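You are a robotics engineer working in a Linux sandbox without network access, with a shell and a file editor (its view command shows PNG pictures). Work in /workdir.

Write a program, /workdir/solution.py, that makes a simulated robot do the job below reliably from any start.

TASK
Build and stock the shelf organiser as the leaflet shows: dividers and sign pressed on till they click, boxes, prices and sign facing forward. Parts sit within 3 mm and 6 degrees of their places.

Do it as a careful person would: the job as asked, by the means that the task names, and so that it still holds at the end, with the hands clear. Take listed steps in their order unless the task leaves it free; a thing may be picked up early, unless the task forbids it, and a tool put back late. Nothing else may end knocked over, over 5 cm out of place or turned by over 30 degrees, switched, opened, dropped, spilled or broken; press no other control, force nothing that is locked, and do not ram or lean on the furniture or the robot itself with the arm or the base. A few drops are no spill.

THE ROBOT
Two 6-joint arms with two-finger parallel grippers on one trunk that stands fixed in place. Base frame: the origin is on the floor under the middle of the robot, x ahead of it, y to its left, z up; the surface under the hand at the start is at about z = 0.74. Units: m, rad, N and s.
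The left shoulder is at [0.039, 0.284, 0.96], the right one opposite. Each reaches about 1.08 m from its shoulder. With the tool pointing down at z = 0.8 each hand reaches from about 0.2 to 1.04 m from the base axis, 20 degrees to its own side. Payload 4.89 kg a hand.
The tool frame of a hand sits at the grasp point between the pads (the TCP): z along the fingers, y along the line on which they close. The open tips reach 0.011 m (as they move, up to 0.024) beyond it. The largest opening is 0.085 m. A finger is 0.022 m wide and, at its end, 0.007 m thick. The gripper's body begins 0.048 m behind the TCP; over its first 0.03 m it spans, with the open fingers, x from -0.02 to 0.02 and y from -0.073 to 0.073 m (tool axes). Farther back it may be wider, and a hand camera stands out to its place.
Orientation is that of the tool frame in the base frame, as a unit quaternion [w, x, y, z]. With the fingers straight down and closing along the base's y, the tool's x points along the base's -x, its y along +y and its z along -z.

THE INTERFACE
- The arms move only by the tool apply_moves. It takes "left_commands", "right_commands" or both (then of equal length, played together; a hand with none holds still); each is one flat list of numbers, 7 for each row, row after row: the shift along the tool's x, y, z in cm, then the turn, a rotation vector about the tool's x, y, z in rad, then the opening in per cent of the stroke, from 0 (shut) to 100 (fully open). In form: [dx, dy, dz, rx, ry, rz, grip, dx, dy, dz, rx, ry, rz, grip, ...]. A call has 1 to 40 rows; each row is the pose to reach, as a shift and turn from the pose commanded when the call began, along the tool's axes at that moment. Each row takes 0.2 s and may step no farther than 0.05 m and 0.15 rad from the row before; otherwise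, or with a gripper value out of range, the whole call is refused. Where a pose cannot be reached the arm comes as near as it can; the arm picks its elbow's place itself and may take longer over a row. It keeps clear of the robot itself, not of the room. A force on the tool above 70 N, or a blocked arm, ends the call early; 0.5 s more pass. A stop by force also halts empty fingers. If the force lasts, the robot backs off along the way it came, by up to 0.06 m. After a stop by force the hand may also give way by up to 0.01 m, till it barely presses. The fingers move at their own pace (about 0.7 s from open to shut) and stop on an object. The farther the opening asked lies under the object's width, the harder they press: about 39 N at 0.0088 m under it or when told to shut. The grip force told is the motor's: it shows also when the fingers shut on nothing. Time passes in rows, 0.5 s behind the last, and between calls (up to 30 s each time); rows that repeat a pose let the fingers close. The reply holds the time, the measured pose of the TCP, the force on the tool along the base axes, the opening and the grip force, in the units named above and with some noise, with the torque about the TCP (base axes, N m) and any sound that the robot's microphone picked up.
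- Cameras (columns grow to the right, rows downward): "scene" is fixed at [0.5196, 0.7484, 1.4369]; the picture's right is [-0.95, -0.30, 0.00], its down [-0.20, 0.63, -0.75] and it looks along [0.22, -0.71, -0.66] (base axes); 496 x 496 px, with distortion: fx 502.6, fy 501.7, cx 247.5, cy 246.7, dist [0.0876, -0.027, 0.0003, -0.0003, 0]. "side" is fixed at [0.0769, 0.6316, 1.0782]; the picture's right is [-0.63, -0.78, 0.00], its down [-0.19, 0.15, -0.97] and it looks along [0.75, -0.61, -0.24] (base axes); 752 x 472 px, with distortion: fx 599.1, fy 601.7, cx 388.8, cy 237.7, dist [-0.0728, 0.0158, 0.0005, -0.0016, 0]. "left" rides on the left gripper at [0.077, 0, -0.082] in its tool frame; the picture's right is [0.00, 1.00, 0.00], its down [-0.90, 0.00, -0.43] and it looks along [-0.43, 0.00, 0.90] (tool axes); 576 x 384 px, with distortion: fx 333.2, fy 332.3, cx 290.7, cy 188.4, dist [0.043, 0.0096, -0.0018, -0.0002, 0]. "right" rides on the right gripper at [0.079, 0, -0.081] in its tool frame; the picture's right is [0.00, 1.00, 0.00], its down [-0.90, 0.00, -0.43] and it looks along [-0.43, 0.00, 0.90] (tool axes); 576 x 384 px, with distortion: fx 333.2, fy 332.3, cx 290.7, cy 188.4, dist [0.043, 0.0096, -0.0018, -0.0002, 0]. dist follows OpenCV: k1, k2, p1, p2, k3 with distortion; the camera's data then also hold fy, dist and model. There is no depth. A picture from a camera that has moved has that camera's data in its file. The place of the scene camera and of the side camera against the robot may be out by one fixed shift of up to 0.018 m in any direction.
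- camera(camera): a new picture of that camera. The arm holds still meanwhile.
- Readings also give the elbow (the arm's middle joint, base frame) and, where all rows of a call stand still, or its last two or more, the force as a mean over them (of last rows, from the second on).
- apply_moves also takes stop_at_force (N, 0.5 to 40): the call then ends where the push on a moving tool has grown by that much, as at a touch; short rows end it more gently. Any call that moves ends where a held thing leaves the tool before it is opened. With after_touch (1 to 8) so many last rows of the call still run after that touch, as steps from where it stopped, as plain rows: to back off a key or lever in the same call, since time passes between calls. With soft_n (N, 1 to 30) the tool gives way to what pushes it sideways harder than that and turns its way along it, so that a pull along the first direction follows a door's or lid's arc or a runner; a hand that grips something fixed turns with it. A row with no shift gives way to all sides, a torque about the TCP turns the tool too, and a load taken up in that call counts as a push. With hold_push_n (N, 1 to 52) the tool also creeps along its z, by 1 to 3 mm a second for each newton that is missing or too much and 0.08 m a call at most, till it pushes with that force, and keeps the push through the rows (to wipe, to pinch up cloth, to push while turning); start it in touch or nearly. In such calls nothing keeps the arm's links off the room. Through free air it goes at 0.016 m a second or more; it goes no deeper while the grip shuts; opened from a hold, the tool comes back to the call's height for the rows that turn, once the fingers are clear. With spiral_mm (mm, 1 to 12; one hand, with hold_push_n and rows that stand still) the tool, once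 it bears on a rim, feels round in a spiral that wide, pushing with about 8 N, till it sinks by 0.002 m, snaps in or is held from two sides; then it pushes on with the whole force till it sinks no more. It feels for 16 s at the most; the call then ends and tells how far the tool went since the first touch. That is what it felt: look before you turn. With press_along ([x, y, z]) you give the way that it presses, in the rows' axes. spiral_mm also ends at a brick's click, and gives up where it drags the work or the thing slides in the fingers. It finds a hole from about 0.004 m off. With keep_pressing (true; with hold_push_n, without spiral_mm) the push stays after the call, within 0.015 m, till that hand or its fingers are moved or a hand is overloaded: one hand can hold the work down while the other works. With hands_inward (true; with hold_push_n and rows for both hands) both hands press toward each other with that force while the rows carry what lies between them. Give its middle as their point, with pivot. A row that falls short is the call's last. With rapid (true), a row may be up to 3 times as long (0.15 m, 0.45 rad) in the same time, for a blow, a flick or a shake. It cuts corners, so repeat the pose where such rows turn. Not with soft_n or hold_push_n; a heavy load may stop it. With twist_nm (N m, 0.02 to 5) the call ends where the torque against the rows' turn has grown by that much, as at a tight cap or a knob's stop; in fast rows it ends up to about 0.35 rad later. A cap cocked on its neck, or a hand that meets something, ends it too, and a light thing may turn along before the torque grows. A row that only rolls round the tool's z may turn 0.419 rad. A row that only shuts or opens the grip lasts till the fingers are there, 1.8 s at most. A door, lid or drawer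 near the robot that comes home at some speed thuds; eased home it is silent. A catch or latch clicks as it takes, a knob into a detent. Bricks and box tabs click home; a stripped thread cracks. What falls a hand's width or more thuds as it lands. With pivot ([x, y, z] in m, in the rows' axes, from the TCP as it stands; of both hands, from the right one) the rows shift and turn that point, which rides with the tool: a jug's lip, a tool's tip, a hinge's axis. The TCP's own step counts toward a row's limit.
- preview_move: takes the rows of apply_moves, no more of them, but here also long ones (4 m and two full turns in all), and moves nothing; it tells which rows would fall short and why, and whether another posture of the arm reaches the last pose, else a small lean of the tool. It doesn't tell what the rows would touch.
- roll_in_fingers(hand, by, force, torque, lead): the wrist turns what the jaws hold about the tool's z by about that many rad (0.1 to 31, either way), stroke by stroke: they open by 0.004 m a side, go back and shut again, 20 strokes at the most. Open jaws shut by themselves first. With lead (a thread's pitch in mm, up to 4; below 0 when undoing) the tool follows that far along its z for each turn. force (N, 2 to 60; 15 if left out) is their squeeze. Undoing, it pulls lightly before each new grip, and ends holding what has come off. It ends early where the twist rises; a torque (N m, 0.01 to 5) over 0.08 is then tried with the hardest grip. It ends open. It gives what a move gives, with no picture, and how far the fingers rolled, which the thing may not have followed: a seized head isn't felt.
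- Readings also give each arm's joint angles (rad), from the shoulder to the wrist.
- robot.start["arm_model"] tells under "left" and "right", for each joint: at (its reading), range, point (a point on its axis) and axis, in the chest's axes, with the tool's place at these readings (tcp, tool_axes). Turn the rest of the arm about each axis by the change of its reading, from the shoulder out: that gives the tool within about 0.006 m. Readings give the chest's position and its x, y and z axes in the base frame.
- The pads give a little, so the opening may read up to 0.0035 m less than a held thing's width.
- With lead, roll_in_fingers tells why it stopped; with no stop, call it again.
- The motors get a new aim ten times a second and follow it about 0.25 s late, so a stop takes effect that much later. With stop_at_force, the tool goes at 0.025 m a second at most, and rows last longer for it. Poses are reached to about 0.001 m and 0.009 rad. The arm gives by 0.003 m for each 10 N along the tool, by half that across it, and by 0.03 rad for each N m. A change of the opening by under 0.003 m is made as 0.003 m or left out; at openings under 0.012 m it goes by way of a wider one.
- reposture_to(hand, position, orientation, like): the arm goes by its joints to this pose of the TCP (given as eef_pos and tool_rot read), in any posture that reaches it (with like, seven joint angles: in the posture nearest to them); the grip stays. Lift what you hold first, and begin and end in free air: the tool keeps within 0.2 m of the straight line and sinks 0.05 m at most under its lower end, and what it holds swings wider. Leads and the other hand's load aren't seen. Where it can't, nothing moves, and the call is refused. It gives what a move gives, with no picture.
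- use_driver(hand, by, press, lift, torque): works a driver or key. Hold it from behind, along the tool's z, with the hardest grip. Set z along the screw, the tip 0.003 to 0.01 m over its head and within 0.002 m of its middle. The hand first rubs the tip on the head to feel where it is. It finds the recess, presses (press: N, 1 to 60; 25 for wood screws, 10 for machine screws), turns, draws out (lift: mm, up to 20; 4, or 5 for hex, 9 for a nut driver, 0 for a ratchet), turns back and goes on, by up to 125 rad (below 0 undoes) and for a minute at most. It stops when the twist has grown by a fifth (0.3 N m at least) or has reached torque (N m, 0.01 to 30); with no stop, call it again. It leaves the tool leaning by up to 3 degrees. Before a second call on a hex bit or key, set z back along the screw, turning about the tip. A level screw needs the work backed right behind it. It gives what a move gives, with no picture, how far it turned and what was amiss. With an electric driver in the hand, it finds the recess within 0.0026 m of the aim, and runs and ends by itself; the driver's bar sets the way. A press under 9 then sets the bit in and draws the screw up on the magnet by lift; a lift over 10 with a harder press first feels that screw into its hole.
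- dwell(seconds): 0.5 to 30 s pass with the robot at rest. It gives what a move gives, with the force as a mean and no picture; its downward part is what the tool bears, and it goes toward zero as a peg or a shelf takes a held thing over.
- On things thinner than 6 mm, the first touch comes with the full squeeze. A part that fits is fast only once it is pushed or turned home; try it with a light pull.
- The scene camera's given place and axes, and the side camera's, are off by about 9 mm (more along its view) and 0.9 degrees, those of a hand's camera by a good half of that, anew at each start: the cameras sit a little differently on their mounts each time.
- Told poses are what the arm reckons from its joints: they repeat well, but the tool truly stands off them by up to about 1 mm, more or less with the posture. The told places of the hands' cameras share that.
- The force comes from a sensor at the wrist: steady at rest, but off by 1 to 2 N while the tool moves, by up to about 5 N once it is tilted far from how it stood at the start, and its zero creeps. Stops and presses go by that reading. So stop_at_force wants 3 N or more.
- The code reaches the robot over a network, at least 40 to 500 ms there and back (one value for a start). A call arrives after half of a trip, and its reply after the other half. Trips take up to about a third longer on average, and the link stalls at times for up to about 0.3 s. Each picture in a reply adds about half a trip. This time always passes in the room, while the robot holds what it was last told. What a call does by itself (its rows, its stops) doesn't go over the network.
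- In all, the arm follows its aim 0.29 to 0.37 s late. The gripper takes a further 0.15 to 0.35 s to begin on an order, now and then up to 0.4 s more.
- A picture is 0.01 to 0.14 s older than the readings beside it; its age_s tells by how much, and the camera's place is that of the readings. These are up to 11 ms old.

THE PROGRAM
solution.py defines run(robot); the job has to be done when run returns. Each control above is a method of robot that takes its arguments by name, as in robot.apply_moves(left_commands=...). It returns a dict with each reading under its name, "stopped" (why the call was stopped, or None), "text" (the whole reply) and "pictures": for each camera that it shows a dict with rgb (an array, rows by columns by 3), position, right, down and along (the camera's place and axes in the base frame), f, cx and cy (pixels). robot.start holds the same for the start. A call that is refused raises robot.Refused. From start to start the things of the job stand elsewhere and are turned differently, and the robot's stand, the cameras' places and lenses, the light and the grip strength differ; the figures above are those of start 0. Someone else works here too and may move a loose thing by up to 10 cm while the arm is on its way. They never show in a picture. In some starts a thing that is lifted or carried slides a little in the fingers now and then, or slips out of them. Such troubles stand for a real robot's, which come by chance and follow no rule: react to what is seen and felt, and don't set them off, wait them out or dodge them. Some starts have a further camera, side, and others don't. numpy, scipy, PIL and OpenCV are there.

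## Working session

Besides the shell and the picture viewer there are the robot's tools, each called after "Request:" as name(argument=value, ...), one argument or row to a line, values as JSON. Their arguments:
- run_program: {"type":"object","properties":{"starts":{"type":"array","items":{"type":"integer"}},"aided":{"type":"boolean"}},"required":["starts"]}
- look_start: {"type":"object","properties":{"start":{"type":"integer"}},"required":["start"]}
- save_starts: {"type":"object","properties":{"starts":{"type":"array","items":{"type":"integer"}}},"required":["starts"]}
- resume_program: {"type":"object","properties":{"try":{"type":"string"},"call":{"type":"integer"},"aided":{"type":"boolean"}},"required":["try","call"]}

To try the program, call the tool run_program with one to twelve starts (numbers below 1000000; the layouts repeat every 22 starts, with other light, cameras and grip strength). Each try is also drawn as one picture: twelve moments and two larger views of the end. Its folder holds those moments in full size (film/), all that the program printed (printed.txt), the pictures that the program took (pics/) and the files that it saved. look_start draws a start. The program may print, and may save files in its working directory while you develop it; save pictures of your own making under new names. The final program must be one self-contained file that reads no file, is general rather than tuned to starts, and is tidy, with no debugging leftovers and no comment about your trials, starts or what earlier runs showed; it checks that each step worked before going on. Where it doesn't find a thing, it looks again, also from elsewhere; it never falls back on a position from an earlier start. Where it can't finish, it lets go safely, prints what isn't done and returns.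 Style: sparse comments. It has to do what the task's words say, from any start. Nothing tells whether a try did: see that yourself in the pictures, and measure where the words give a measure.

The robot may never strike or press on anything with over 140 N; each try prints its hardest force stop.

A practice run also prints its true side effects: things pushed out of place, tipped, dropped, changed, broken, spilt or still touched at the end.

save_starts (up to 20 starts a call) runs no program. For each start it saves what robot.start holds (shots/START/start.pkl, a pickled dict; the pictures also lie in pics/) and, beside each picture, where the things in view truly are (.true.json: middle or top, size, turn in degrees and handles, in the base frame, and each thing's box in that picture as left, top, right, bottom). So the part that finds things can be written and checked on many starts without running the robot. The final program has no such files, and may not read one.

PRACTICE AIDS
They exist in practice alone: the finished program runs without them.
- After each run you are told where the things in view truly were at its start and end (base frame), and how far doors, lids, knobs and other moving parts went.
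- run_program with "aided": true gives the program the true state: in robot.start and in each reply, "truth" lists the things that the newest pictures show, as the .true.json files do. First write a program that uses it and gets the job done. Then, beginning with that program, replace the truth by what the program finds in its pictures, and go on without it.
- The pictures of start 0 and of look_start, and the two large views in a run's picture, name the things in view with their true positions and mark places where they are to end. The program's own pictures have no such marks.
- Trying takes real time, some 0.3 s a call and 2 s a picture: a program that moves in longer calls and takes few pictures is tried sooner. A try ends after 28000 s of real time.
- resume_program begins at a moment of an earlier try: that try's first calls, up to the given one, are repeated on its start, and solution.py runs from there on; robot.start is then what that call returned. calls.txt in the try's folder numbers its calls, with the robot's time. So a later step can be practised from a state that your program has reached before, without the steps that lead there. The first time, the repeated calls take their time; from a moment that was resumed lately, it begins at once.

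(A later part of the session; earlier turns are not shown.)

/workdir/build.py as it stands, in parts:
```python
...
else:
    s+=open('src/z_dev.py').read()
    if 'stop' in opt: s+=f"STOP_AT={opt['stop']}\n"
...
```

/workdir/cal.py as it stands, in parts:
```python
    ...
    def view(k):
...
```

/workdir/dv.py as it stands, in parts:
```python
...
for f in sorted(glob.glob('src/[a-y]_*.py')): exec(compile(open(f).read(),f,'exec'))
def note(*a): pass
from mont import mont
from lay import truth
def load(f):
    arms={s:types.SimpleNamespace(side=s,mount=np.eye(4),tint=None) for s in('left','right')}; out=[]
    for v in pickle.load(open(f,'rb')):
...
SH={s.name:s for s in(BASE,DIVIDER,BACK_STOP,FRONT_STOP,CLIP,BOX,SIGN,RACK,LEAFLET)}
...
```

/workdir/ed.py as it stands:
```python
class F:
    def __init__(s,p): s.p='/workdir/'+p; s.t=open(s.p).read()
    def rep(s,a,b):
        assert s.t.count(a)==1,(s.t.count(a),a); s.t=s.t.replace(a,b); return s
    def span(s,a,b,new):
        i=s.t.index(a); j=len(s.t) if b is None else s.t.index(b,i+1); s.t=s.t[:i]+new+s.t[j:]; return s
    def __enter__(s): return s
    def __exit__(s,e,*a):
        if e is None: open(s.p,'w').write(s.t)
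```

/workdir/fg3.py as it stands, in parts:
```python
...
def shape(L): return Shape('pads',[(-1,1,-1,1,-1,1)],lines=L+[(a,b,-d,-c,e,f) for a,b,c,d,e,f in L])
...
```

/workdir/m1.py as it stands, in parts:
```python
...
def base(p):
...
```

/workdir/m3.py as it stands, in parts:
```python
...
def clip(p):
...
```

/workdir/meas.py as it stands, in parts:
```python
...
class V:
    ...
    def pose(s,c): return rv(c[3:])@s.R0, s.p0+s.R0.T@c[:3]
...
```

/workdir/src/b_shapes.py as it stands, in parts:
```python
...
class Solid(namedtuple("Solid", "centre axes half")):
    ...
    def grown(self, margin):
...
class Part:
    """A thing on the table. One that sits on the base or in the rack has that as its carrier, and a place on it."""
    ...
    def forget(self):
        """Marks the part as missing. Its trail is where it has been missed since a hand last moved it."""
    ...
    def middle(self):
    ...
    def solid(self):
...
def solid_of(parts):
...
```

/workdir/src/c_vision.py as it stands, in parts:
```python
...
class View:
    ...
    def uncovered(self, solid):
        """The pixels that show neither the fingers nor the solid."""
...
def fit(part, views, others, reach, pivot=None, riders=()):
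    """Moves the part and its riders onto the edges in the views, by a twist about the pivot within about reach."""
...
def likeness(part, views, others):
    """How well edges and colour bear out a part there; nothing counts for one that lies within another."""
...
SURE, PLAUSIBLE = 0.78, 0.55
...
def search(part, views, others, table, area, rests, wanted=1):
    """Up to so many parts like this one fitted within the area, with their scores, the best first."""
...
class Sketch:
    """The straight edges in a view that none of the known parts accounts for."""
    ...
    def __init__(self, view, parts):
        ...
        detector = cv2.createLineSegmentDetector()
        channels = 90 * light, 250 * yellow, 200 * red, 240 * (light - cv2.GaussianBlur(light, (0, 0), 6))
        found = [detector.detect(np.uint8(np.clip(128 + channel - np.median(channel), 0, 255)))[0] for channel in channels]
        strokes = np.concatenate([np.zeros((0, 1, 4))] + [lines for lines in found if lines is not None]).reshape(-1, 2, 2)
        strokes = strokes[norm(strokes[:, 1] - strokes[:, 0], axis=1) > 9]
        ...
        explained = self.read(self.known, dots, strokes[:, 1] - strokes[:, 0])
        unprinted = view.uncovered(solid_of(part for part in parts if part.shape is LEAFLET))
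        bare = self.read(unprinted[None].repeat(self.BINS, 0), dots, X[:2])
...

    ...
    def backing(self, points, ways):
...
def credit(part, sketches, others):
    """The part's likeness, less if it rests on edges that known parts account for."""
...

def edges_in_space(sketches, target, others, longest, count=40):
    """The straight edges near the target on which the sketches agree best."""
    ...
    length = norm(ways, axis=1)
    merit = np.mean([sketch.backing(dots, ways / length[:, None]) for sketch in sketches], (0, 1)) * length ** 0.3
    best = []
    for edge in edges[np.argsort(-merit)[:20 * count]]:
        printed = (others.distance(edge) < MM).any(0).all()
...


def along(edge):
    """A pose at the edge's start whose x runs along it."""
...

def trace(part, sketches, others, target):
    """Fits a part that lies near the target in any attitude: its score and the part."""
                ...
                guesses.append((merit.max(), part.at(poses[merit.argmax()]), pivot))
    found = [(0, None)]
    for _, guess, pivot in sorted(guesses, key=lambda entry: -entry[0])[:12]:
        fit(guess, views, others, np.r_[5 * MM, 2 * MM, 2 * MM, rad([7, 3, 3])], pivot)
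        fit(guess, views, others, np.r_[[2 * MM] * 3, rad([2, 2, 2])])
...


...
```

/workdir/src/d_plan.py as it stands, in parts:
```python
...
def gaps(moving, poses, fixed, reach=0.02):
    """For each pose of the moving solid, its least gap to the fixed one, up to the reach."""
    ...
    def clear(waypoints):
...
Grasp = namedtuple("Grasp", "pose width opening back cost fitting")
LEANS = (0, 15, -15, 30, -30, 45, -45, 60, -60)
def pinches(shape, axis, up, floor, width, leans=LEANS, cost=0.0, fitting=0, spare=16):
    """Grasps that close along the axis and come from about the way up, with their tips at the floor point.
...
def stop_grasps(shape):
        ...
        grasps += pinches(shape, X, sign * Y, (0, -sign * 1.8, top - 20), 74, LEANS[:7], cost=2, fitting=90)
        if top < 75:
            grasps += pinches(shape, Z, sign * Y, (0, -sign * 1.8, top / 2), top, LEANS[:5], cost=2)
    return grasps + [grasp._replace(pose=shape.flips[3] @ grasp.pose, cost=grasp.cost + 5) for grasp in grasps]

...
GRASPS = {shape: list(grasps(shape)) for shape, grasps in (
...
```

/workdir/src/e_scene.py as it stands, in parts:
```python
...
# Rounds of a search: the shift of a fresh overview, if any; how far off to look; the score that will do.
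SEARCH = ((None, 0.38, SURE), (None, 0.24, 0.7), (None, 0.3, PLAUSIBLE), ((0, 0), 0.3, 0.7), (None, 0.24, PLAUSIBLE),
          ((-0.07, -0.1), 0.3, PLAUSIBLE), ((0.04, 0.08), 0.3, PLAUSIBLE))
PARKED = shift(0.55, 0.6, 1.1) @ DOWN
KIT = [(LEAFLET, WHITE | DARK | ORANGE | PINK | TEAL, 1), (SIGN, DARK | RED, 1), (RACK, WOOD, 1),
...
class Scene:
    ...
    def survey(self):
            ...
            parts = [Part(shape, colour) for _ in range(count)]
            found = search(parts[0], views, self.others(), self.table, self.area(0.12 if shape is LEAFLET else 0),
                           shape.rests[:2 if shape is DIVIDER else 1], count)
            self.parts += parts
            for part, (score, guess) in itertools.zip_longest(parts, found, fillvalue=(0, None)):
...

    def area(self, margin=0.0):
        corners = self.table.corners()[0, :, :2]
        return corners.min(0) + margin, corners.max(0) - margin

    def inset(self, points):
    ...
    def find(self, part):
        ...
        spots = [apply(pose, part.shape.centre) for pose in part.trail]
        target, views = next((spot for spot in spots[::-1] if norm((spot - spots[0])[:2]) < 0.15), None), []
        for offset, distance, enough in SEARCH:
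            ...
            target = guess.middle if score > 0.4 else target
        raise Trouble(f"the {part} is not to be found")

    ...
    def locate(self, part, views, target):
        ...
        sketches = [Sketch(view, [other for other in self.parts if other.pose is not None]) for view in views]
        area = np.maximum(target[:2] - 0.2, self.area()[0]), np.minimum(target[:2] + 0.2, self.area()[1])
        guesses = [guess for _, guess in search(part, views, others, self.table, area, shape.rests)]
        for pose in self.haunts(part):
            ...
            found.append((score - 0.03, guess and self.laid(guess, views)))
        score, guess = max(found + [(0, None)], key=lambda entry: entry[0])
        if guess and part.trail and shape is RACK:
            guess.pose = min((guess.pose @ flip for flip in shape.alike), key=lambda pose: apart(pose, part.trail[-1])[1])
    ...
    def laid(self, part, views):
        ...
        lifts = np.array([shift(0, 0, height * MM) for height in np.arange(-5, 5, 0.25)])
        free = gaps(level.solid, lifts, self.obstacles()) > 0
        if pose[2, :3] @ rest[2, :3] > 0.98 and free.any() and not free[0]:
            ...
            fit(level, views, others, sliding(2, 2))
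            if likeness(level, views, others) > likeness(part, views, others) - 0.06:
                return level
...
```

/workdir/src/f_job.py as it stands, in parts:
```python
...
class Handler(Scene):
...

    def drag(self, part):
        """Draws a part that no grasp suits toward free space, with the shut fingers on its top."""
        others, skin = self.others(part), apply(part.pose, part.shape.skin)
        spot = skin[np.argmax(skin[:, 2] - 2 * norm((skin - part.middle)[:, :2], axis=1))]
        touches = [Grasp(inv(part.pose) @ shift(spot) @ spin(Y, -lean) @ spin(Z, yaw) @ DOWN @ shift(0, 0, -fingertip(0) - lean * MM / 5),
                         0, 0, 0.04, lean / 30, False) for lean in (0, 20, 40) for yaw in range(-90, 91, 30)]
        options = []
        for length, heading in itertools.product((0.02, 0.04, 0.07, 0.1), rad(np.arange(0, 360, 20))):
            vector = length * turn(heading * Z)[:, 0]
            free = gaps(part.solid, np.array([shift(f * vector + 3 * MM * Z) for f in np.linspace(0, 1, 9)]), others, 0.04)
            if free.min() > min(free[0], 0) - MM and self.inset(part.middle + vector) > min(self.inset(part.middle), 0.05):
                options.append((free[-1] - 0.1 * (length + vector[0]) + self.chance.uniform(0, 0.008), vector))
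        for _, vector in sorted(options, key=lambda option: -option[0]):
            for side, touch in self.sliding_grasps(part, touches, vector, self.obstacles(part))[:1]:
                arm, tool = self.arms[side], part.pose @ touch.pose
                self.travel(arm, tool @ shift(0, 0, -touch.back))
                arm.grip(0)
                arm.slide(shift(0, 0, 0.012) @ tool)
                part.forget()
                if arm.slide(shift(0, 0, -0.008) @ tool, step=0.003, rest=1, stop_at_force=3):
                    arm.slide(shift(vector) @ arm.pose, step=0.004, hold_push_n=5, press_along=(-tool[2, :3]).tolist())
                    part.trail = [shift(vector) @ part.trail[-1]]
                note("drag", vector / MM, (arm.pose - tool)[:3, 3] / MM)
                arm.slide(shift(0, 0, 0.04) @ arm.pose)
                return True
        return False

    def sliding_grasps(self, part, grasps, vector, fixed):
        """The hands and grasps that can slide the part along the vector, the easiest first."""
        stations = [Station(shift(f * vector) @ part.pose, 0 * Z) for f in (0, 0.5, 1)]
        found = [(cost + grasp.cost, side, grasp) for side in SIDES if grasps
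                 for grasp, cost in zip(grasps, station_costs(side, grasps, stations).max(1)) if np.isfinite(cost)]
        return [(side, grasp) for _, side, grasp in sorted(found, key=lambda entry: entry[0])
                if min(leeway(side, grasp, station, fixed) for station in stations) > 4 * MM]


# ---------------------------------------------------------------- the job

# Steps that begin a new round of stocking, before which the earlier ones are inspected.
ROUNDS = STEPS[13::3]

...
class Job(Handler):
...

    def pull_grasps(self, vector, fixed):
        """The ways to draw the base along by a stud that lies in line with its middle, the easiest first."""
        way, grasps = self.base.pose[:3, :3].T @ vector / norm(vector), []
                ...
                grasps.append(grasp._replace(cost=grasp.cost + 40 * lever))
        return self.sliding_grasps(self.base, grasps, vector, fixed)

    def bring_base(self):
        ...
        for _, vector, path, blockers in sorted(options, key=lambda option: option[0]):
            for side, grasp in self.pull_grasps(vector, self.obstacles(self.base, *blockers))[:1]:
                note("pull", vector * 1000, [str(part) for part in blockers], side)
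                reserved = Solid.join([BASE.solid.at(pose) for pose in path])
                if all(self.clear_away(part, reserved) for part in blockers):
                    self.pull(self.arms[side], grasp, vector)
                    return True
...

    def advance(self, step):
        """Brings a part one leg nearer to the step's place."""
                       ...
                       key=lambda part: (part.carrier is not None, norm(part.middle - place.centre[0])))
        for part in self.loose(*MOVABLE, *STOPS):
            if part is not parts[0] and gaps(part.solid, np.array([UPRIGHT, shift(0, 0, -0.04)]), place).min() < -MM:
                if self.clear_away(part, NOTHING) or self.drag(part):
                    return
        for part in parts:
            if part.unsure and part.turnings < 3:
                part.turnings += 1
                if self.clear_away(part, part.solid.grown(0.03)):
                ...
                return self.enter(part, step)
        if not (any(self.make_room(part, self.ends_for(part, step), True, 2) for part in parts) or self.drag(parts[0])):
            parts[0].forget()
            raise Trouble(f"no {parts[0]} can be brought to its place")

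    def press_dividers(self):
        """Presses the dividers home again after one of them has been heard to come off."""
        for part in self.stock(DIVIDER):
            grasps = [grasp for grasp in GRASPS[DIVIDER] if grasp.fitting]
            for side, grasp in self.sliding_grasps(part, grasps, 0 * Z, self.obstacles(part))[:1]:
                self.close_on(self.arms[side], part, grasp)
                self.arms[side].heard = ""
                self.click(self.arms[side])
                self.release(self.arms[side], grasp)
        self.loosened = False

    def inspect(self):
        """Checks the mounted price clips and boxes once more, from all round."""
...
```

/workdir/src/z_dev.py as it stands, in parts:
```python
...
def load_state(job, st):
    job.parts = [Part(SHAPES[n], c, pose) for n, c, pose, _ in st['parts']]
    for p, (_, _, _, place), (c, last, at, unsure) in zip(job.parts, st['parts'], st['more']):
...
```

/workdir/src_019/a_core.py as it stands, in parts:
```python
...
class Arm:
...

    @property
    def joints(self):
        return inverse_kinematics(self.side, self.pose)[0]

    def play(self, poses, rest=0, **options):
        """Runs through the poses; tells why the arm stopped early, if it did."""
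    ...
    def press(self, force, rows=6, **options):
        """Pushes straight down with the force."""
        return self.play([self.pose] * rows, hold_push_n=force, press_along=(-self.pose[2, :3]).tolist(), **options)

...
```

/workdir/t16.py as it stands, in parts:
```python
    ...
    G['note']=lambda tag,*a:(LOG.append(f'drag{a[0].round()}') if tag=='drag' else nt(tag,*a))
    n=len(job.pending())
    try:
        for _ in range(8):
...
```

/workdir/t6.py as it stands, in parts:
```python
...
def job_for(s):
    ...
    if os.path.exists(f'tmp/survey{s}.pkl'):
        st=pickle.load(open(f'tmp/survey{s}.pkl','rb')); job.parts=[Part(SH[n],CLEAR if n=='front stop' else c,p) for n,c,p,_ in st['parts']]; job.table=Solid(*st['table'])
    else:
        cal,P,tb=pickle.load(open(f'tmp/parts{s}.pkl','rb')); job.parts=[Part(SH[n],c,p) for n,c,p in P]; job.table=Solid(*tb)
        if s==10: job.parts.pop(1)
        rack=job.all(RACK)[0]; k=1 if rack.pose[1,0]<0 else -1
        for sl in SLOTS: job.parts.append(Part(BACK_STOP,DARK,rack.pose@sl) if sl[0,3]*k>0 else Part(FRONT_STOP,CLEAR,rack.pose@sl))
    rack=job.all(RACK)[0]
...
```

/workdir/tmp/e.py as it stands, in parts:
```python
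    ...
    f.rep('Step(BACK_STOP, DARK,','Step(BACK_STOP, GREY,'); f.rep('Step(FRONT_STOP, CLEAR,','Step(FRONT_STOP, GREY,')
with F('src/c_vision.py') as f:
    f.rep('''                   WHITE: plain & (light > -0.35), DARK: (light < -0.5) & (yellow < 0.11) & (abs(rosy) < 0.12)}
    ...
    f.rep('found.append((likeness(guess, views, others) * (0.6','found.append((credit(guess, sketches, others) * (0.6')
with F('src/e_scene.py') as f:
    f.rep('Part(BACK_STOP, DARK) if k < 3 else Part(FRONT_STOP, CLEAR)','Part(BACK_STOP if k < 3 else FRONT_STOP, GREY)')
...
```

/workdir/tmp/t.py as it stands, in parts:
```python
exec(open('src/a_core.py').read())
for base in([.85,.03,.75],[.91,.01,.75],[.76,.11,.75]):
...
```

```bash
cd /workdir; cat > e_.py <<'EOF'
from ed import *
with F('src/e_scene.py') as f:
    f.rep('''    def area(self, margin=0.0):
        corners = self.table.corners()[0, :, :2]
        return corners.min(0) + margin, corners.max(0) - margin
''','''    def area(self, margin=0.0, farthest=1.18):
        corners = self.table.corners()[0, :, :2]
        return corners.min(0) + margin, np.minimum(corners.max(0) - margin, (farthest, np.inf))
''')
    f.rep('''            found = search(parts[0], views, self.others(), self.table, self.area(0.12 if shape is LEAFLET else 0),
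                           shape.rests[:2 if shape is DIVIDER else 1], count)
''','''            area = self.area(0.12, np.inf) if shape is LEAFLET else self.area()
            rests = shape.rests[:2 if shape is DIVIDER else 1]
            found = search(parts[0], views, self.others(), self.table, area, rests, count)
''')
    f.rep('''        area = np.maximum(target[:2] - 0.2, self.area()[0]), np.minimum(target[:2] + 0.2, self.area()[1])
''','''        area = np.clip([target[:2] - 0.2, target[:2] + 0.2], *self.area())
''')
with F('src/z_dev.py') as f:
    f.rep('Part(SHAPES[n], c, pose) for','Part(SHAPES[n], GREY if "stop" in n else c, pose) for')
with F('dv.py') as f:
    f.rep('def note(*a): pass\n','''def note(*a): pass
CLEAR=GREY; _pi=Part.__init__
def pi(s,shape,colour,pose=None): _pi(s,shape,GREY if shape in STOPS and colour==WHITE|DARK else colour,pose)
Part.__init__=pi
''')
with F('t10.py') as f: f.rep('Part(SH[n],c,p) for','Part(SH[n],GREY if "stop" in n else c,p) for')
with F('t6.py') as f: f.rep("CLEAR if n=='front stop' else c","GREY if 'stop' in n else c"); f.rep('Part(BACK_STOP,DARK,','Part(BACK_STOP,GREY,')
EOF
python3 e_.py; export OMP_NUM_THREADS=1 OPENBLAS_NUM_THREADS=1; tail -n +2 ev.sh | sed 's/\${1}/old/g' | sh; time sh ev.sh new stop
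```

```text
ok 71 median 78 30:302 50:187 52:310 53:309 54:186 56:188 59:38 62:174 64:145 64:176 64:177 66:37 66:179 66:180
false 21 near 7 67:235 61:7* 59:301 53:348* 49:308* 47:337 47:336* 46:339* 42:340* 42:8 41:341* 40:349 39:351 37:350 36:234 35:233 35:232 30:303 27:342 19:311 18:304
time 3.5
ok 72 median 85 50:187 54:186 55:188 57:7 62:174 64:176 64:177 66:172 66:179 66:180 66:184 68:173 69:60 70:185
false 20 near 5 81:316 81:315 67:235 66:181* 53:348* 53:309 51:8 48:339* 46:304 46:232 45:303 42:311 39:351 36:340* 35:341* 33:233 32:234 28:349 27:342 26:350
time 4.3
real	3m28.024s
user	6m28.221s
sys	0m16.190s
```

```bash
cd /workdir; cat > t23.py <<'EOF'
from t22 import *
for i in eval(sys.argv[1]):
    job,part,V=case(i); c=C[i]
    cams=np.array([v.camera for v in V[-3:]]); A=[np.eye(3)-np.outer(k[:3,2],k[:3,2]) for k in cams]; target=np.linalg.solve(sum(A),sum(a@k[:3,3] for a,k in zip(A,cams)))
    s,g=job.locate(part,V,target); P(i,target.round(3),f'{s:.2f}',g.middle.round(3),g.pose[2,:3].round(2),[(t['centre'],t['tilt']) for t in lost_truth(c)],c['mid'])
EOF
python3 t23.py '[315,316,309,181,235,186,174]'
```

```text
315 [0.852 0.205 0.795] 0.81 [1.247 0.212 0.742] [0. 1. 0.] [([0.621, 0.235, 0.742], 90)] [0.622 0.235 0.745]
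316 [0.851 0.205 0.8  ] 0.81 [1.247 0.212 0.742] [ 0.    1.   -0.01] [([0.614, 0.241, 0.742], 90)] [0.614 0.241 0.742]
309 [0.864 0.091 0.792] 0.53 [0.7   0.27  0.742] [-0.  1.  0.] [([0.621, 0.235, 0.742], 90), ([0.704, 0.274, 0.754], 106)] [0.622 0.235 0.742]
181 [0.847 0.247 0.774] 0.66 [0.835 0.31  0.774] [0.15 0.04 0.99] [([0.827, 0.305, 0.783], 15)] [0.83  0.308 0.782]
235 [1.264 0.112 0.75 ] 0.67 [1.257 0.107 0.742] [-0.  1. -0.] [([0.62, -0.08, 0.037], 90)] [1.257 0.107 0.742]
186 [0.723 0.162 0.778] 0.54 [0.674 0.174 0.742] [-0.  1.  0.] [([0.674, 0.172, 0.742], 90)] [0.673 0.174 0.742]
174 [ 0.849 -0.002  0.781] 0.62 [0.842 0.    0.781] [-0.01  0.78  0.62] [([0.843, -0.001, 0.779], 52)] [0.842 0.    0.781]
```

```bash
cd /workdir; cat > t24.py <<'EOF'
from t20 import *
ims=[]
for i,j in((339,347),(340,347),(341,347),(348,355),(181,182)):
    job,part,V=case(i); g=part.at(found_pose(j)); o=job.others(); fit(g,V,o,np.r_[[3*MM]*3,rad([3,3,3])])
    known=[p for p in job.parts if p.pose is not None]; S=[Sketch(v,known) for v in V]
    E=edges_in_space(S,g.middle,o,g.shape.size.max(),400); pts,ways=apply(g.pose,g.shape.edges),g.shape.ways@g.pose[:3,:3].T
    d=[max(norm(pts-e[0],axis=1).min(),norm(pts-e[1],axis=1).min(),norm(pts-e.mean(0),axis=1).min()) for e in E]
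    P(i,f'credit {credit(g,S,o):.2f} lik {likeness(g,V,o):.2f}',[f'{s.backing(pts,ways).mean():.2f}/{len(s.strokes)}' for s in S],len(E),[(k,round(norm(E[k][1]-E[k][0])*1e3)) for k in range(len(E)) if d[k]<.003][:8])
EOF
python3 t24.py
```

```text
339 credit 0.82 lik 0.82 ['0.43/203', '0.31/161', '0.30/368'] 400 []
340 credit 0.78 lik 0.78 ['0.43/203', '0.31/161', '0.30/368', '0.17/243', '0.29/298', '0.45/335'] 400 []
341 credit 0.76 lik 0.76 ['0.43/203', '0.31/161', '0.31/368', '0.17/243', '0.28/298', '0.44/335', '0.57/281', '0.26/206', '0.50/370'] 400 []
348 credit 0.81 lik 0.81 ['0.27/210', '0.24/169', '0.17/347'] 400 []
181 credit 0.85 lik 0.85 ['0.59/169', '0.17/219', '0.32/141'] 400 [(4, 70), (9, 42), (10, 29), (59, 36), (268, 29)]
```

```bash
cd /workdir; cat > e_.py <<'EOF'
from ed import *
with F('src/c_vision.py') as f:
    f.rep('''unprinted = view.uncovered(solid_of(part for part in parts if part.shape is LEAFLET))''','''unprinted = view.uncovered(solid_of(part for part in parts if part.shape is LEAFLET or part.shape is BOX and not part.carrier))''')
    f.rep('''(0, 1)) * length ** 0.3
''','''(0, 1)) * length ** 0.3
    merit /= 1 + (norm((edges.mean(1) - target)[:, :2], axis=1) / 0.25) ** 2
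''')
with F('src/e_scene.py') as f:
    f.rep('''        score, guess = max(found + [(0, None)], key=lambda entry: entry[0])
''','''        found = [(score, guess) for score, guess in found if guess and guess.middle[0] < FARTHEST]
        score, guess = max(found, key=lambda entry: entry[0], default=(0, None))
''')
    f.rep('farthest=1.18','farthest=FARTHEST'); f.rep('PARKED = ','FARTHEST = 1.18\nPARKED = ')
with F('t24.py') as f: f.rep('E=edges_in_space(S,g.middle,','E=edges_in_space(S,g.middle+.07*Y,')
EOF
python3 e_.py; python3 t24.py;  python3 t21.py '[(339,347),(348,355)]'
```

```text
339 credit 0.82 lik 0.82 ['0.43/167', '0.31/132', '0.30/313'] 400 []
340 credit 0.78 lik 0.78 ['0.43/167', '0.31/132', '0.30/313', '0.17/214', '0.29/233', '0.45/248'] 400 [(63, 33), (96, 47), (126, 27), (176, 30), (213, 31), (226, 22), (233, 28), (288, 49)]
341 credit 0.76 lik 0.76 ['0.43/167', '0.31/132', '0.31/313', '0.17/214', '0.28/233', '0.44/248', '0.57/239', '0.26/179', '0.50/264'] 400 [(63, 24), (64, 33), (67, 49), (96, 33), (110, 22), (111, 47), (122, 26), (153, 43)]
348 credit 0.81 lik 0.81 ['0.27/172', '0.24/146', '0.17/282'] 400 [(359, 29)]
181 credit 0.85 lik 0.85 ['0.59/169', '0.17/218', '0.32/141'] 400 [(0, 70), (1, 42), (5, 29), (39, 36), (75, 29), (96, 43), (160, 27), (243, 42)]
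```

View /workdir/tmp/a.png

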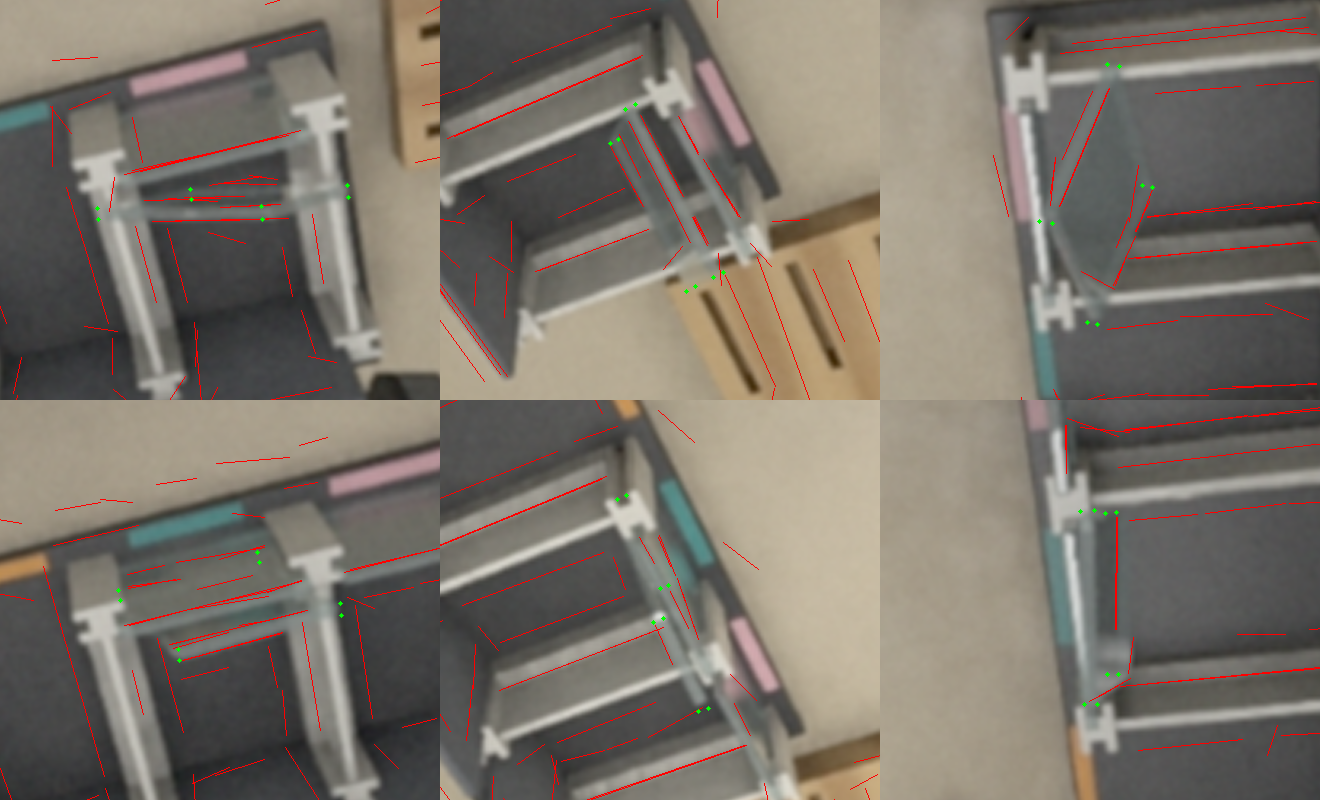

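```bash
cd /workdir; cat > e_.py <<'EOF'
from ed import *
with F('src/c_vision.py') as f:
    f.rep('''        channels = 90 * light, 250 * yellow, 200 * red, 240 * (light - cv2.GaussianBlur(light, (0, 0), 6))
        found = [detector.detect(np.uint8(np.clip(128 + channel - np.median(channel), 0, 255)))[0] for channel in channels]
''','''        found = [detector.detect(np.uint8(np.clip(128 + gain * (channel - np.percentile(channel, level)), 0, 255)))[0]
                 for channel, gain, level in ((light, 90, 50), (light, 200, 20), (yellow, 250, 50), (red, 300, 50))]
''')
    f.rep('longest, count=40):','longest, count=100):'); f.rep('[:12]:','[:20]:')
EOF
python3 e_.py; python3 t24.py; export OMP_NUM_THREADS=1 OPENBLAS_NUM_THREADS=1; time sh ev.sh new stop
```

```text
339 credit 0.82 lik 0.82 ['0.48/133', '0.39/102', '0.51/233'] 400 [(3, 43), (5, 33), (7, 30), (19, 40), (25, 32), (41, 42)]
340 credit 0.78 lik 0.78 ['0.48/133', '0.39/102', '0.51/233', '0.17/177', '0.32/179', '0.43/198'] 400 [(0, 48), (1, 31), (3, 43), (7, 40), (9, 22), (15, 30), (16, 32), (84, 49)]
341 credit 0.76 lik 0.76 ['0.49/133', '0.38/102', '0.51/233', '0.17/177', '0.30/179', '0.42/198', '0.58/166', '0.30/153', '0.50/202'] 400 [(0, 48), (1, 31), (15, 41), (17, 22), (19, 21), (26, 21), (28, 40), (40, 30)]
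348 credit 0.81 lik 0.81 ['0.37/131', '0.26/113', '0.14/211'] 400 [(169, 30), (192, 27)]
181 credit 0.85 lik 0.85 ['0.64/125', '0.14/140', '0.41/151'] 400 [(0, 68), (2, 43), (3, 71), (4, 37), (10, 31), (15, 32), (113, 47), (156, 39)]
Still running in the background as job /tmp/bash_jobs.1000/5e1807e9b5d5 (pid 7477).
```

```bash
tail -3 /tmp/bash_jobs.1000/5e1807e9b5d5/stdout
```

```text
ok 71 median 85 50:187 55:186 55:188 62:174 64:176 64:177 66:179 66:180 66:184 68:60 68:173 69:181 71:185 72:59
false 21 near 5 72:339* 66:7* 58:316 56:8 55:235 53:309 51:315 51:311 49:302 47:348* 47:232 45:304 45:303 44:341* 39:340* 39:234 38:351 38:342 36:349 36:233 33:350
time 8.5
```

```bash
cd /workdir; cat > e_.py <<'EOF'
from ed import *
with F('src/c_vision.py') as f:
    f.span('def trace(part','    found = [(0, None)]','''def ribs_of(shape):
    """The edges of the shape's blocks as length and pose, each way, but one only of those that are alike."""
    ribs = {min(tuple(apply(flip, [a, b]).round(4).ravel()) for flip in shape.flips): (norm(b - a), inv(along((a, b))))
            for corners in shape.solid.corners()
            for (a, p), (b, q) in itertools.permutations(zip(corners, CORNERS), 2) if (p != q).sum() == 1}
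    return list(ribs.values())


def trace(part, sketches, others, target):
    """Fits a part that lies near the target in any attitude: its score and the part."""
    shape, views, ribs = part.shape, [sketch.view for sketch in sketches], ribs_of(part.shape)
    rolls = np.array([spin(X, degrees) for degrees in range(0, 360, 8)])
    chosen = np.random.default_rng(0).permutation(len(shape.edges))[:50]
    guesses = []
    for edge in edges_in_space(sketches, target, others, shape.size.max()):
        pivot, length = along(edge), norm(edge[1] - edge[0])
        fitting = [shift(-offset * X) @ rib for full, rib in ribs if 0.45 < length / full < 1.3
                   for offset in np.linspace(0, full - length, min(5, 2 + int((full - length) / 0.008) * (full > length)))]
        poses = (pivot @ rolls @ np.reshape(fitting, (-1, 1, 4, 4))).reshape(-1, 4, 4)
        lowest = (poses[:, 2, :3] @ shape.vertices.T).min(1) + poses[:, 2, 3] - TABLE
        poses = poses[(lowest > -0.006) & (lowest < 0.13)]
        if len(poses):
            turns = poses[:, :3, :3].swapaxes(1, 2)
            points, ways = shape.edges[chosen] @ turns + poses[:, None, :3, 3], shape.ways[chosen] @ turns
            merit = np.mean([sketch.backing(points, ways) for sketch in sketches], (0, 2))
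            guesses.append((merit.max(), part.at(poses[merit.argmax()]), pivot))
''')
    f.rep('longest, count=100):','longest, count=70):')
    f.rep('''np.r_[5 * MM, 2 * MM, 2 * MM, rad([7, 3, 3])], pivot)''','''np.r_[6 * MM, 2 * MM, 2 * MM, rad([7, 3, 3])], pivot)''')
EOF
python3 e_.py; python3 t23.py '[339,340,341,348,7,302]'
```

```text
339 [0.744 0.099 0.799] 0.80 [0.765 0.17  0.806] [-0.58  0.39  0.71] [([0.766, 0.17, 0.806], 45)] [0.866 0.077 0.811]
340 [0.864 0.081 0.793] 0.42 [0.861 0.151 0.802] [0.01 0.23 0.97] [([0.766, 0.17, 0.806], 45)] [0.857 0.094 0.806]
341 [0.853 0.093 0.793] 0.36 [0.855 0.076 0.796] [-0.02  0.2   0.98] [([0.766, 0.17, 0.806], 45)] [0.731 0.004 0.783]
348 [0.729 0.011 0.802] 0.50 [0.769 0.091 0.779] [-0.83  0.48  0.28] [([0.745, 0.09, 0.794], 77)] [0.595 0.166 0.772]
7 [ 0.86  -0.05   0.915] 0.76 [0.847 0.038 0.815] [-0.72  0.16  0.68] [([0.848, 0.038, 0.814], 48)] [ 1.065 -0.044  0.841]
302 [0.865 0.092 0.788] 0.49 [0.702 0.27  0.742] [0. 1. 0.] [([0.705, 0.274, 0.754], 106)] [0.705 0.274 0.754]
```

```bash
cd /workdir; cat > rp.py <<'EOF'
"""rp.py run first last: compact replies"""
import sys,re
for l in open(f'runs/{sys.argv[1]}/replies.txt'):
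    n=int(l.split()[0][1:])
    if int(sys.argv[2])<=n<=int(sys.argv[3]):
        s='left' if "'left_commands'" in l else 'right'; g=lambda k:re.search(s+'_'+k+r': (.*?)\\n',l)[1]
        print(n,re.search(r"commands'(.*?)\]",l)[1],re.search(r'n=\d+',l)[0],g('eef_pos'),g('ft_force'),g('finger_gap'),g('grasp_force'),l.split('chest axes')[1].split('\\n',1)[-1][:int(sys.argv[4]) if len(sys.argv)>4 else 60].strip() if l.split('chest axes')[1].count('\\n') else '',l.split('t: ')[0].split('] ')[-1][:100])
EOF
python3 rp.py 022_start32 735 740 400; python3 rp.py 022_start32 752 755; python3 rp.py 021_start29 549 552
```

```text
735  n=20 [0.8239, 0.0992, 0.8514] [0.9, 0.6, 0.3] 0.0851 0.0  "
736  n=2 [0.8239, 0.0993, 0.8514] [0.9, 0.6, 0.2] 0.0 35.9  "
737  n=2 [0.8217, 0.099, 0.8215] [1.3, 0.9, 0.1] 0.0 34.8  "
738 , 'stop_at_force' n=8 [0.8216, 0.0986, 0.8124] [0.7, 0.2, 0.8] 0.0 35.6 stopped in row 6 (left hand): the force on the tool changed by as much as was asked; the commanded pose now lies on the row's line, as far along as the tool got" "
739 , 'hold_push_n', 'press_along' n=6 [0.8137, 0.1001, 0.8119] [0.7, -3.5, 2.4] 0.0087 0.0 stops so far: 1, the hardest at 70 N\nstopped in row 5 (left hand): the force on the tool passed its limit at 70 N (the readings are from after the stop); the commanded pose is now the measured one" "
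740  n=3 [0.8139, 0.1007, 0.8511] [0.8, 0.6, -0.3] 0.0 0.1 stops so far: 1, the hardest at 70 N" "
752  n=2 [0.8166, 0.0978, 0.8455] [0.7, 0.1, 0.0] 0.0 33.4 stops so far: 1, the hardest at 70 N" "
753  n=2 [0.8155, 0.0969, 0.8183] [0.5, 0.9, 0.3] 0.0 33.1 stops so far: 1, the hardest at 70 N" "
754 , 'stop_at_force' n=8 [0.8161, 0.0966, 0.8068] [0.6, 0.0, 0.5] 0.0 34.0 stops so far: 1, the hardest at 70 N\nstopped in row 7 (left "
755 , 'hold_push_n', 'press_along' n=6 [0.7973, 0.0953, 0.8063] [4.9, -2.1, 4.9] 0.0 33.1 stops so far: 1, the hardest at 70 N" "
549  n=2 [0.8076, 0.2589, 0.8298] [-2.0, -0.4, 0.8] 0.0 37.3  "
550  n=2 [0.8068, 0.2589, 0.8018] [-2.2, -0.4, 0.8] 0.0 37.2  "
551 , 'stop_at_force' n=8 [0.8069, 0.2588, 0.7886] [-1.8, -0.1, 2.1] 0.0 37.3 stopped in row 7 (left hand): the force on the tool changed "
552 , 'hold_push_n', 'press_along' n=25 [0.9003, 0.2928, 0.7686] [-3.7, -0.7, 5.6] 0.0 37.6  "
```

```bash
cd /workdir; cat > e_.py <<'EOF'
from ed import *
with F('src/f_job.py') as f:
    f.span('''        for part in self.loose(*MOVABLE, *STOPS):
            if part is not parts[0]''','''        for part in parts:
            if part.unsure''','''        for part in self.loose(*MOVABLE, *STOPS):
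            if part is not parts[0] and gaps(part.solid, np.array([UPRIGHT, shift(0, 0, -0.04)]), place).min() < -MM:
                if self.clear_away(part, NOTHING) or self.drag(part):
                    return
        if step.shape in STOPS and self.lane_of(parts[0]):
            parts = parts[:1]
''')
    f.rep('''        if not (any(self.make_room(part, self.ends_for(part, step), True, 2) for part in parts) or self.drag(parts[0])):
            parts[0].forget()
''','''        if not (self.open_lane(parts[0], step)
                or any(self.make_room(part, self.ends_for(part, step), True, 2) for part in parts) or self.drag(parts[0])):
            parts[0].forget()
''')
    f.rep('''    def advance(self, step):''','''    def lane_of(self, part):
        """The lane that the part is in or over, if any."""
        x, y, _ = apply(inv(self.base.pose), part.middle) / MM
        return next((colour for colour, middle in LANES.items() if abs(x - middle) <= 42.5 and -80 < y < 45), None)

    def open_lane(self, part, step):
        """Moves a stop that shuts a fallen one in over to the step's place; tells whether it did."""
        for other in self.stock(part.shape) if part.shape in STOPS else ():
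            legs = self.lane_of(other) == self.lane_of(part) and self.route_for(other, self.ends_for(other, step), True)
            if legs:
                self.carry(other, legs[0], step)
                part.forget()
                return True
        return False

    def advance(self, step):''')
    f.rep('''step=0.004, hold_push_n=5, press_along=(-tool[2, :3]).tolist())''','''step=0.004, hold_push_n=5, stop_at_force=20,
                              press_along=(-tool[2, :3]).tolist())''')
with F('src/e_scene.py') as f:
    f.rep('''SEARCH = ((None, 0.38, SURE), (None, 0.24, 0.7), (None, 0.3, PLAUSIBLE), ((0, 0), 0.3, 0.7), (None, 0.24, PLAUSIBLE),
          ((-0.07, -0.1), 0.3, PLAUSIBLE), ((0.04, 0.08), 0.3, PLAUSIBLE))''','''SEARCH = ((None, 0.38, SURE), (None, 0.24, 0.7), (None, 0.3, 0.62), (None, 0.24, PLAUSIBLE), ((0, 0), 0.3, 0.7),
          (None, 0.24, PLAUSIBLE), ((-0.07, -0.1), 0.3, PLAUSIBLE), ((0.04, 0.08), 0.3, PLAUSIBLE))''')
    f.span('''        target, views = next((spot''','''        raise Trouble(f"the {part} is not to be found")''','''        target = origin = next((spot for spot in spots[::-1] if norm((spot - spots[0])[:2]) < 0.15), None)
        views = []
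        for offset, distance, enough in SEARCH:
            if offset:
                found = search(part, self.overview(offset), self.others(), self.table, self.area(), part.shape.rests)
                target, views = found[0][1].middle if found else origin, []
            if target is None:
                continue
            target = np.r_[target[:2], min(target[2], TABLE + 0.05)]
            views = self.circle(target, max(distance, 2.5 * part.shape.radius), views)
            self.audit(views)
            score, guess = self.locate(part, views, target)
            note("found", guess, views, target, score)
            if score > enough:
                self.put(part, guess.pose)
                self.face(part, views)
                return
            if score > 0.45 and (score > PLAUSIBLE or norm(guess.middle - target) > 0.03):
                target = guess.middle
            elif origin is not None:
                target = origin
''')
with F('t16.py') as f:
    f.rep("    n=len(job.pending())\n","""    n=len(job.pending()); _p=Arm.play
    def play(self,poses,rest=0,**o):
        _p(self,poses,rest,**o); return 'touch' if o.get('stop_at_force')==3 else None
    Arm.play=play
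""")
EOF
python3 e_.py; python3 t16.py "[('020_start29',124),('020_start32',206),('022_start32',12),('021_start29',160),('021_start29',166)]"
```

```text
020_start29 back stop 3 ['drag[94. 34.  0.]', 'find', 'ba:l45']
020_start32 back stop 1 ['ba:l15', 'top_at_force\')==3 else None\n    ~~^^^^^^^^^^^^^^^^^^^^^\n  File "/workdir/t16.py", line 7, in play\n    _p(self,poses,rest,**o); return \'touch\' if o.get(\'stop_at_force\')==3 else None\n    ~~^^^^^^^^^^^^^^^^^^^^^\n  [Previous line repeated 987 more times]\nRecursionError: maximum recursion depth exceeded\n']
022_start32 back stop 1 ['ba:l15', 'top_at_force\')==3 else None\n    ~~^^^^^^^^^^^^^^^^^^^^^\n  File "/workdir/t16.py", line 7, in play\n    _p(self,poses,rest,**o); return \'touch\' if o.get(\'stop_at_force\')==3 else None\n    ~~^^^^^^^^^^^^^^^^^^^^^\n  [Previous line repeated 987 more times]\nRecursionError: maximum recursion depth exceeded\n']
021_start29 front stop 4 ['top_at_force\')==3 else None\n    ~~^^^^^^^^^^^^^^^^^^^^^\n  File "/workdir/t16.py", line 7, in play\n    _p(self,poses,rest,**o); return \'touch\' if o.get(\'stop_at_force\')==3 else None\n    ~~^^^^^^^^^^^^^^^^^^^^^\n  [Previous line repeated 991 more times]\nRecursionError: maximum recursion depth exceeded\n']
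021_start29 front stop 1 ['fr:r0', 'top_at_force\')==3 else None\n    ~~^^^^^^^^^^^^^^^^^^^^^\n  File "/workdir/t16.py", line 7, in play\n    _p(self,poses,rest,**o); return \'touch\' if o.get(\'stop_at_force\')==3 else None\n    ~~^^^^^^^^^^^^^^^^^^^^^\n  [Previous line repeated 986 more times]\nRecursionError: maximum recursion depth exceeded\n']
```

```bash
cd /workdir; cat > t16.py <<'EOF'
from t15 import *
_p=Arm.play
def play(self,poses,rest=0,**o):
    _p(self,poses,rest,**o); return 'touch' if o.get('stop_at_force')==3 else None
Arm.play=play
G['note']=lambda tag,*a:(LOG.append(f'drag{a[0].round()[:2]}') if tag=='drag' else nt(tag,*a))
def recover(job,n=8):
    LOG.clear(); k=len(job.pending())
    try:
        for _ in range(n):
            job.recover(); job.advance(job.pending()[0])
            if len(job.pending())<k: return True
    except Trouble as e: LOG.append(str(e))
if __name__=='__main__':
  for run,k in eval(sys.argv[1]):
    job,part=lost_state(run,k); t0=time.time(); P(run,part,recover(job),round(time.time()-t0),LOG)
EOF
python3 t16.py "[('020_start32',206),('022_start32',12),('021_start29',160),('021_start29',166)]"
```

```text
020_start32 back stop True 1 ['ba:l15', 'find', 'ba:l60']
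022_start32 back stop None 3 ['ba:l15', 'find', 'no back stop can be brought to its place']
021_start29 front stop True 5 ['drag[20.  0.]', 'find', 'fr:l60']
021_start29 front stop None 44 ['fr:r0', 'find', 'drag[-20.   0.]', 'find', 'drag[20.  0.]', 'find', 'drag[-20.   0.]', 'find', 'drag[20.  0.]', 'find', 'drag[-20.   0.]', 'find', 'drag[20.  0.]', 'find', 'drag[-20.   0.]']
```

```bash
cd /workdir; cat > e_.py <<'EOF'
from ed import *
with F('src/f_job.py') as f:
    f.span('    def drag(self, part):','''

# ---------------------------------------------------------------- the job''','''    def drag(self, part):
        """Draws a part that no grasp suits toward free space, with the shut fingers on its top."""
        others, fixed, skin = self.others(part), self.obstacles(part), apply(part.pose, part.shape.skin)
        spot = skin[np.argmax(skin[:, 2] - 2 * norm((skin - part.middle)[:, :2], axis=1))]
        tips = [shift(spot) @ spin(Y, -lean) @ spin(Z, yaw) @ DOWN @ shift(0, 0, -fingertip(0) - lean * MM / 5)
                for lean in (0, 20, 40) for yaw in range(-90, 91, 30)]
        touches = [Grasp(inv(part.pose) @ tool, 0, 0, 0.04, 5 * (1 + tool[2, 2]), False) for tool in tips]
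        options = []
        for length, heading in itertools.product((0.02, 0.04, 0.07, 0.1), range(0, 360, 18)):
            vector = length * (self.base.pose @ spin(Z, heading))[:3, 0]
            free = gaps(part.solid, np.array([shift(f * vector + 3 * MM * Z) for f in np.linspace(0, 1, 9)]), others, 0.04)
            if free.min() > min(free[0], 0) - 2 * MM and self.inset(part.middle + vector) > min(self.inset(part.middle), 0.04):
                options.append((free[-1] - 0.1 * (length + vector[0]) + self.chance.uniform(0, 0.008), vector))
        vectors = [vector for _, vector in sorted(options, key=lambda option: -option[0])]
        helpful = (vector for vector in vectors
                   if self.easiest(part.at(shift(vector) @ part.pose), GRASPS[part.shape], fixed, margin=2 * MM))
        for vector in itertools.chain(helpful, vectors):
            if choice := self.easiest(part, touches, fixed, vector):
                self.wipe(part, *choice, vector)
                return True
        return False

    def wipe(self, part, arm, touch, vector):
        tool = part.pose @ touch.pose
        self.travel(arm, tool @ shift(0, 0, -touch.back))
        arm.grip(0)
        arm.slide(shift(0, 0, 0.012) @ tool)
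        part.forget()
        if arm.slide(shift(0, 0, -0.008) @ tool, step=0.003, rest=1, stop_at_force=3):
            arm.slide(shift(vector) @ arm.pose, step=0.004, hold_push_n=5, press_along=arm.downward, stop_at_force=20)
            part.trail = [shift(*(arm.pose - tool)[:2, 3], 0) @ part.trail[-1]]
        note("drag", vector / MM, (arm.pose - tool)[:3, 3] / MM)
        arm.slide(shift(0, 0, 0.04) @ arm.pose)

    def easiest(self, part, grasps, fixed, vector=0 * Z, margin=4 * MM):
        """The arm and the grasp that can best take the part and slide it along the vector, if any."""
        stations = [Station(shift(f * vector) @ part.pose, 0 * Z) for f in (0, 0.5, 1)]
        found = [(cost + grasp.cost, side, grasp) for side in SIDES if grasps
                 for grasp, cost in zip(grasps, station_costs(side, grasps, stations).max(1)) if np.isfinite(cost)]
        return next(((self.arms[side], grasp) for _, side, grasp in sorted(found, key=lambda entry: entry[0])
                     if all(leeway(side, grasp, station, fixed) > margin for station in stations)), None)
''')
    f.rep('''    def pull_grasps(self, vector, fixed):
        """The ways to draw the base along by a stud that lies in line with its middle, the easiest first."""''','''    def pull_grasps(self, vector):
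        """The grasps of the studs that lie in line with the base's middle and ahead of it."""''')
    f.rep('''        return self.sliding_grasps(self.base, grasps, vector, fixed)''','''        return grasps''')
    f.rep('''            for side, grasp in self.pull_grasps(vector, self.obstacles(self.base, *blockers))[:1]:
                note("pull", vector * 1000, [str(part) for part in blockers], side)''','''            if choice := self.easiest(self.base, self.pull_grasps(vector), self.obstacles(self.base, *blockers), vector):
                note("pull", vector * 1000, [str(part) for part in blockers], choice[0].side)''')
    f.rep('self.pull(self.arms[side], grasp, vector)','self.pull(*choice, vector)')
    f.span('''        for part in self.stock(DIVIDER):
            grasps = ''','''        self.loosened = False''','''        grasps = [grasp for grasp in GRASPS[DIVIDER] if grasp.fitting]
        for part in self.stock(DIVIDER):
            if choice := self.easiest(part, grasps, self.obstacles(part)):
                arm, grasp = choice
                self.close_on(arm, part, grasp)
                arm.heard = ""
                self.click(arm)
                self.release(arm, grasp)
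''')
with F('src/a_core.py') as f:
    f.rep('''press_along=(-self.pose[2, :3]).tolist(), **options)''','''press_along=self.downward, **options)''')
    f.rep('''    def play(self''','''    @property
    def downward(self):
        return (-self.pose[2, :3]).tolist()

    def play(self''')
with F('src/d_plan.py') as f:
    f.rep('''        if top < 75:
''','''        grasps += pinches(shape, X, sign * Y, (0, -sign * 1.8, top / 2), 74, LEANS[:5], cost=2.5)
        if top < 75:
''')
EOF
python3 e_.py;python3 t16.py "[('020_start29',124),('020_start32',206),('022_start32',12),('021_start29',160),('021_start29',166)]"; python3 t23.py '[333,101,95,96,184]'
```

```text
020_start29 back stop True 3 ['drag[85. 52.]', 'find', 'ba:l45']
020_start32 back stop True 2 ['ba:l15', 'find', 'ba:l60']
022_start32 back stop True 3 ['ba:l15', 'find', 'ba:r15', 'ba:l60']
021_start29 front stop True 5 ['drag[18. -8.]', 'find', 'fr:l60']
021_start29 front stop True 13 ['fr:r0', 'find', 'drag[-100.    8.]', 'find', 'fr:r0', 'fr:l60']
333 [0.763 0.331 0.797] 0.89 [0.762 0.374 0.764] [ 0.05  1.   -0.  ] [([0.763, 0.373, 0.762], 90)] [0.762 0.374 0.764]
101 [0.728 0.363 0.804] 0.86 [0.725 0.398 0.764] [0.01 1.   0.04] [([0.725, 0.399, 0.762], 90)] [0.725 0.398 0.764]
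95 [0.755 0.379 0.781] 0.85 [0.742 0.377 0.764] [0.05 1.   0.01] [([0.743, 0.376, 0.762], 90)] [0.742 0.376 0.764]
96 [0.736 0.379 0.764] 0.87 [0.753 0.335 0.762] [0. 1. 0.] [([0.754, 0.335, 0.762], 90)] [0.753 0.335 0.762]
184 [0.722 0.204 0.749] 0.66 [0.742 0.17  0.762] [0. 1. 0.] [([0.743, 0.168, 0.762], 90)] [0.742 0.17  0.762]
```

```bash
cd /workdir; cat > e_.py <<'EOF'
from ed import *
with F('src/e_scene.py') as f:
    f.rep('''free = gaps(level.solid, lifts, self.obstacles()) > 0''','''free = gaps(level.solid.grown(4 * MM * (abs(rest[2, :3]) - 1)), lifts, self.obstacles()) > 0''')
    f.rep('likeness(part, views, others) - 0.06:','likeness(part, views, others) - 0.1:')
EOF
python3 e_.py; python3 t23.py '[333,101,95,147,148,149,183,178]'
```

```text
333 [0.763 0.331 0.797] 0.89 [0.762 0.374 0.762] [ 0.  1. -0.] [([0.763, 0.373, 0.762], 90)] [0.762 0.374 0.764]
101 [0.728 0.363 0.804] 0.86 [0.726 0.398 0.762] [0. 1. 0.] [([0.725, 0.399, 0.762], 90)] [0.725 0.398 0.764]
95 [0.755 0.379 0.781] 0.85 [0.742 0.376 0.762] [0. 1. 0.] [([0.743, 0.376, 0.762], 90)] [0.742 0.376 0.764]
147 [0.851 0.167 0.8  ] 0.86 [0.836 0.327 0.756] [0.24 0.97 0.09] [([0.836, 0.326, 0.756], 84)] [0.836 0.327 0.755]
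148 [0.792 0.261 0.798] 0.87 [0.82  0.28  0.761] [-0.23  0.94 -0.25] [([0.82, 0.278, 0.758], 103)] [0.82  0.28  0.761]
149 [0.82  0.281 0.767] 0.89 [0.807 0.259 0.763] [ 0.02  0.98 -0.19] [([0.807, 0.258, 0.762], 100)] [0.807 0.259 0.763]
183 [0.767 0.179 0.779] 0.84 [0.718 0.2   0.76 ] [-0.27  0.9   0.33] [([0.719, 0.2, 0.759], 107)] [0.718 0.2   0.76 ]
178 [0.761 0.123 0.78 ] 0.75 [0.71  0.176 0.76 ] [0.01 0.9  0.44] [([0.712, 0.175, 0.756], 110)] [0.71  0.176 0.76 ]
```

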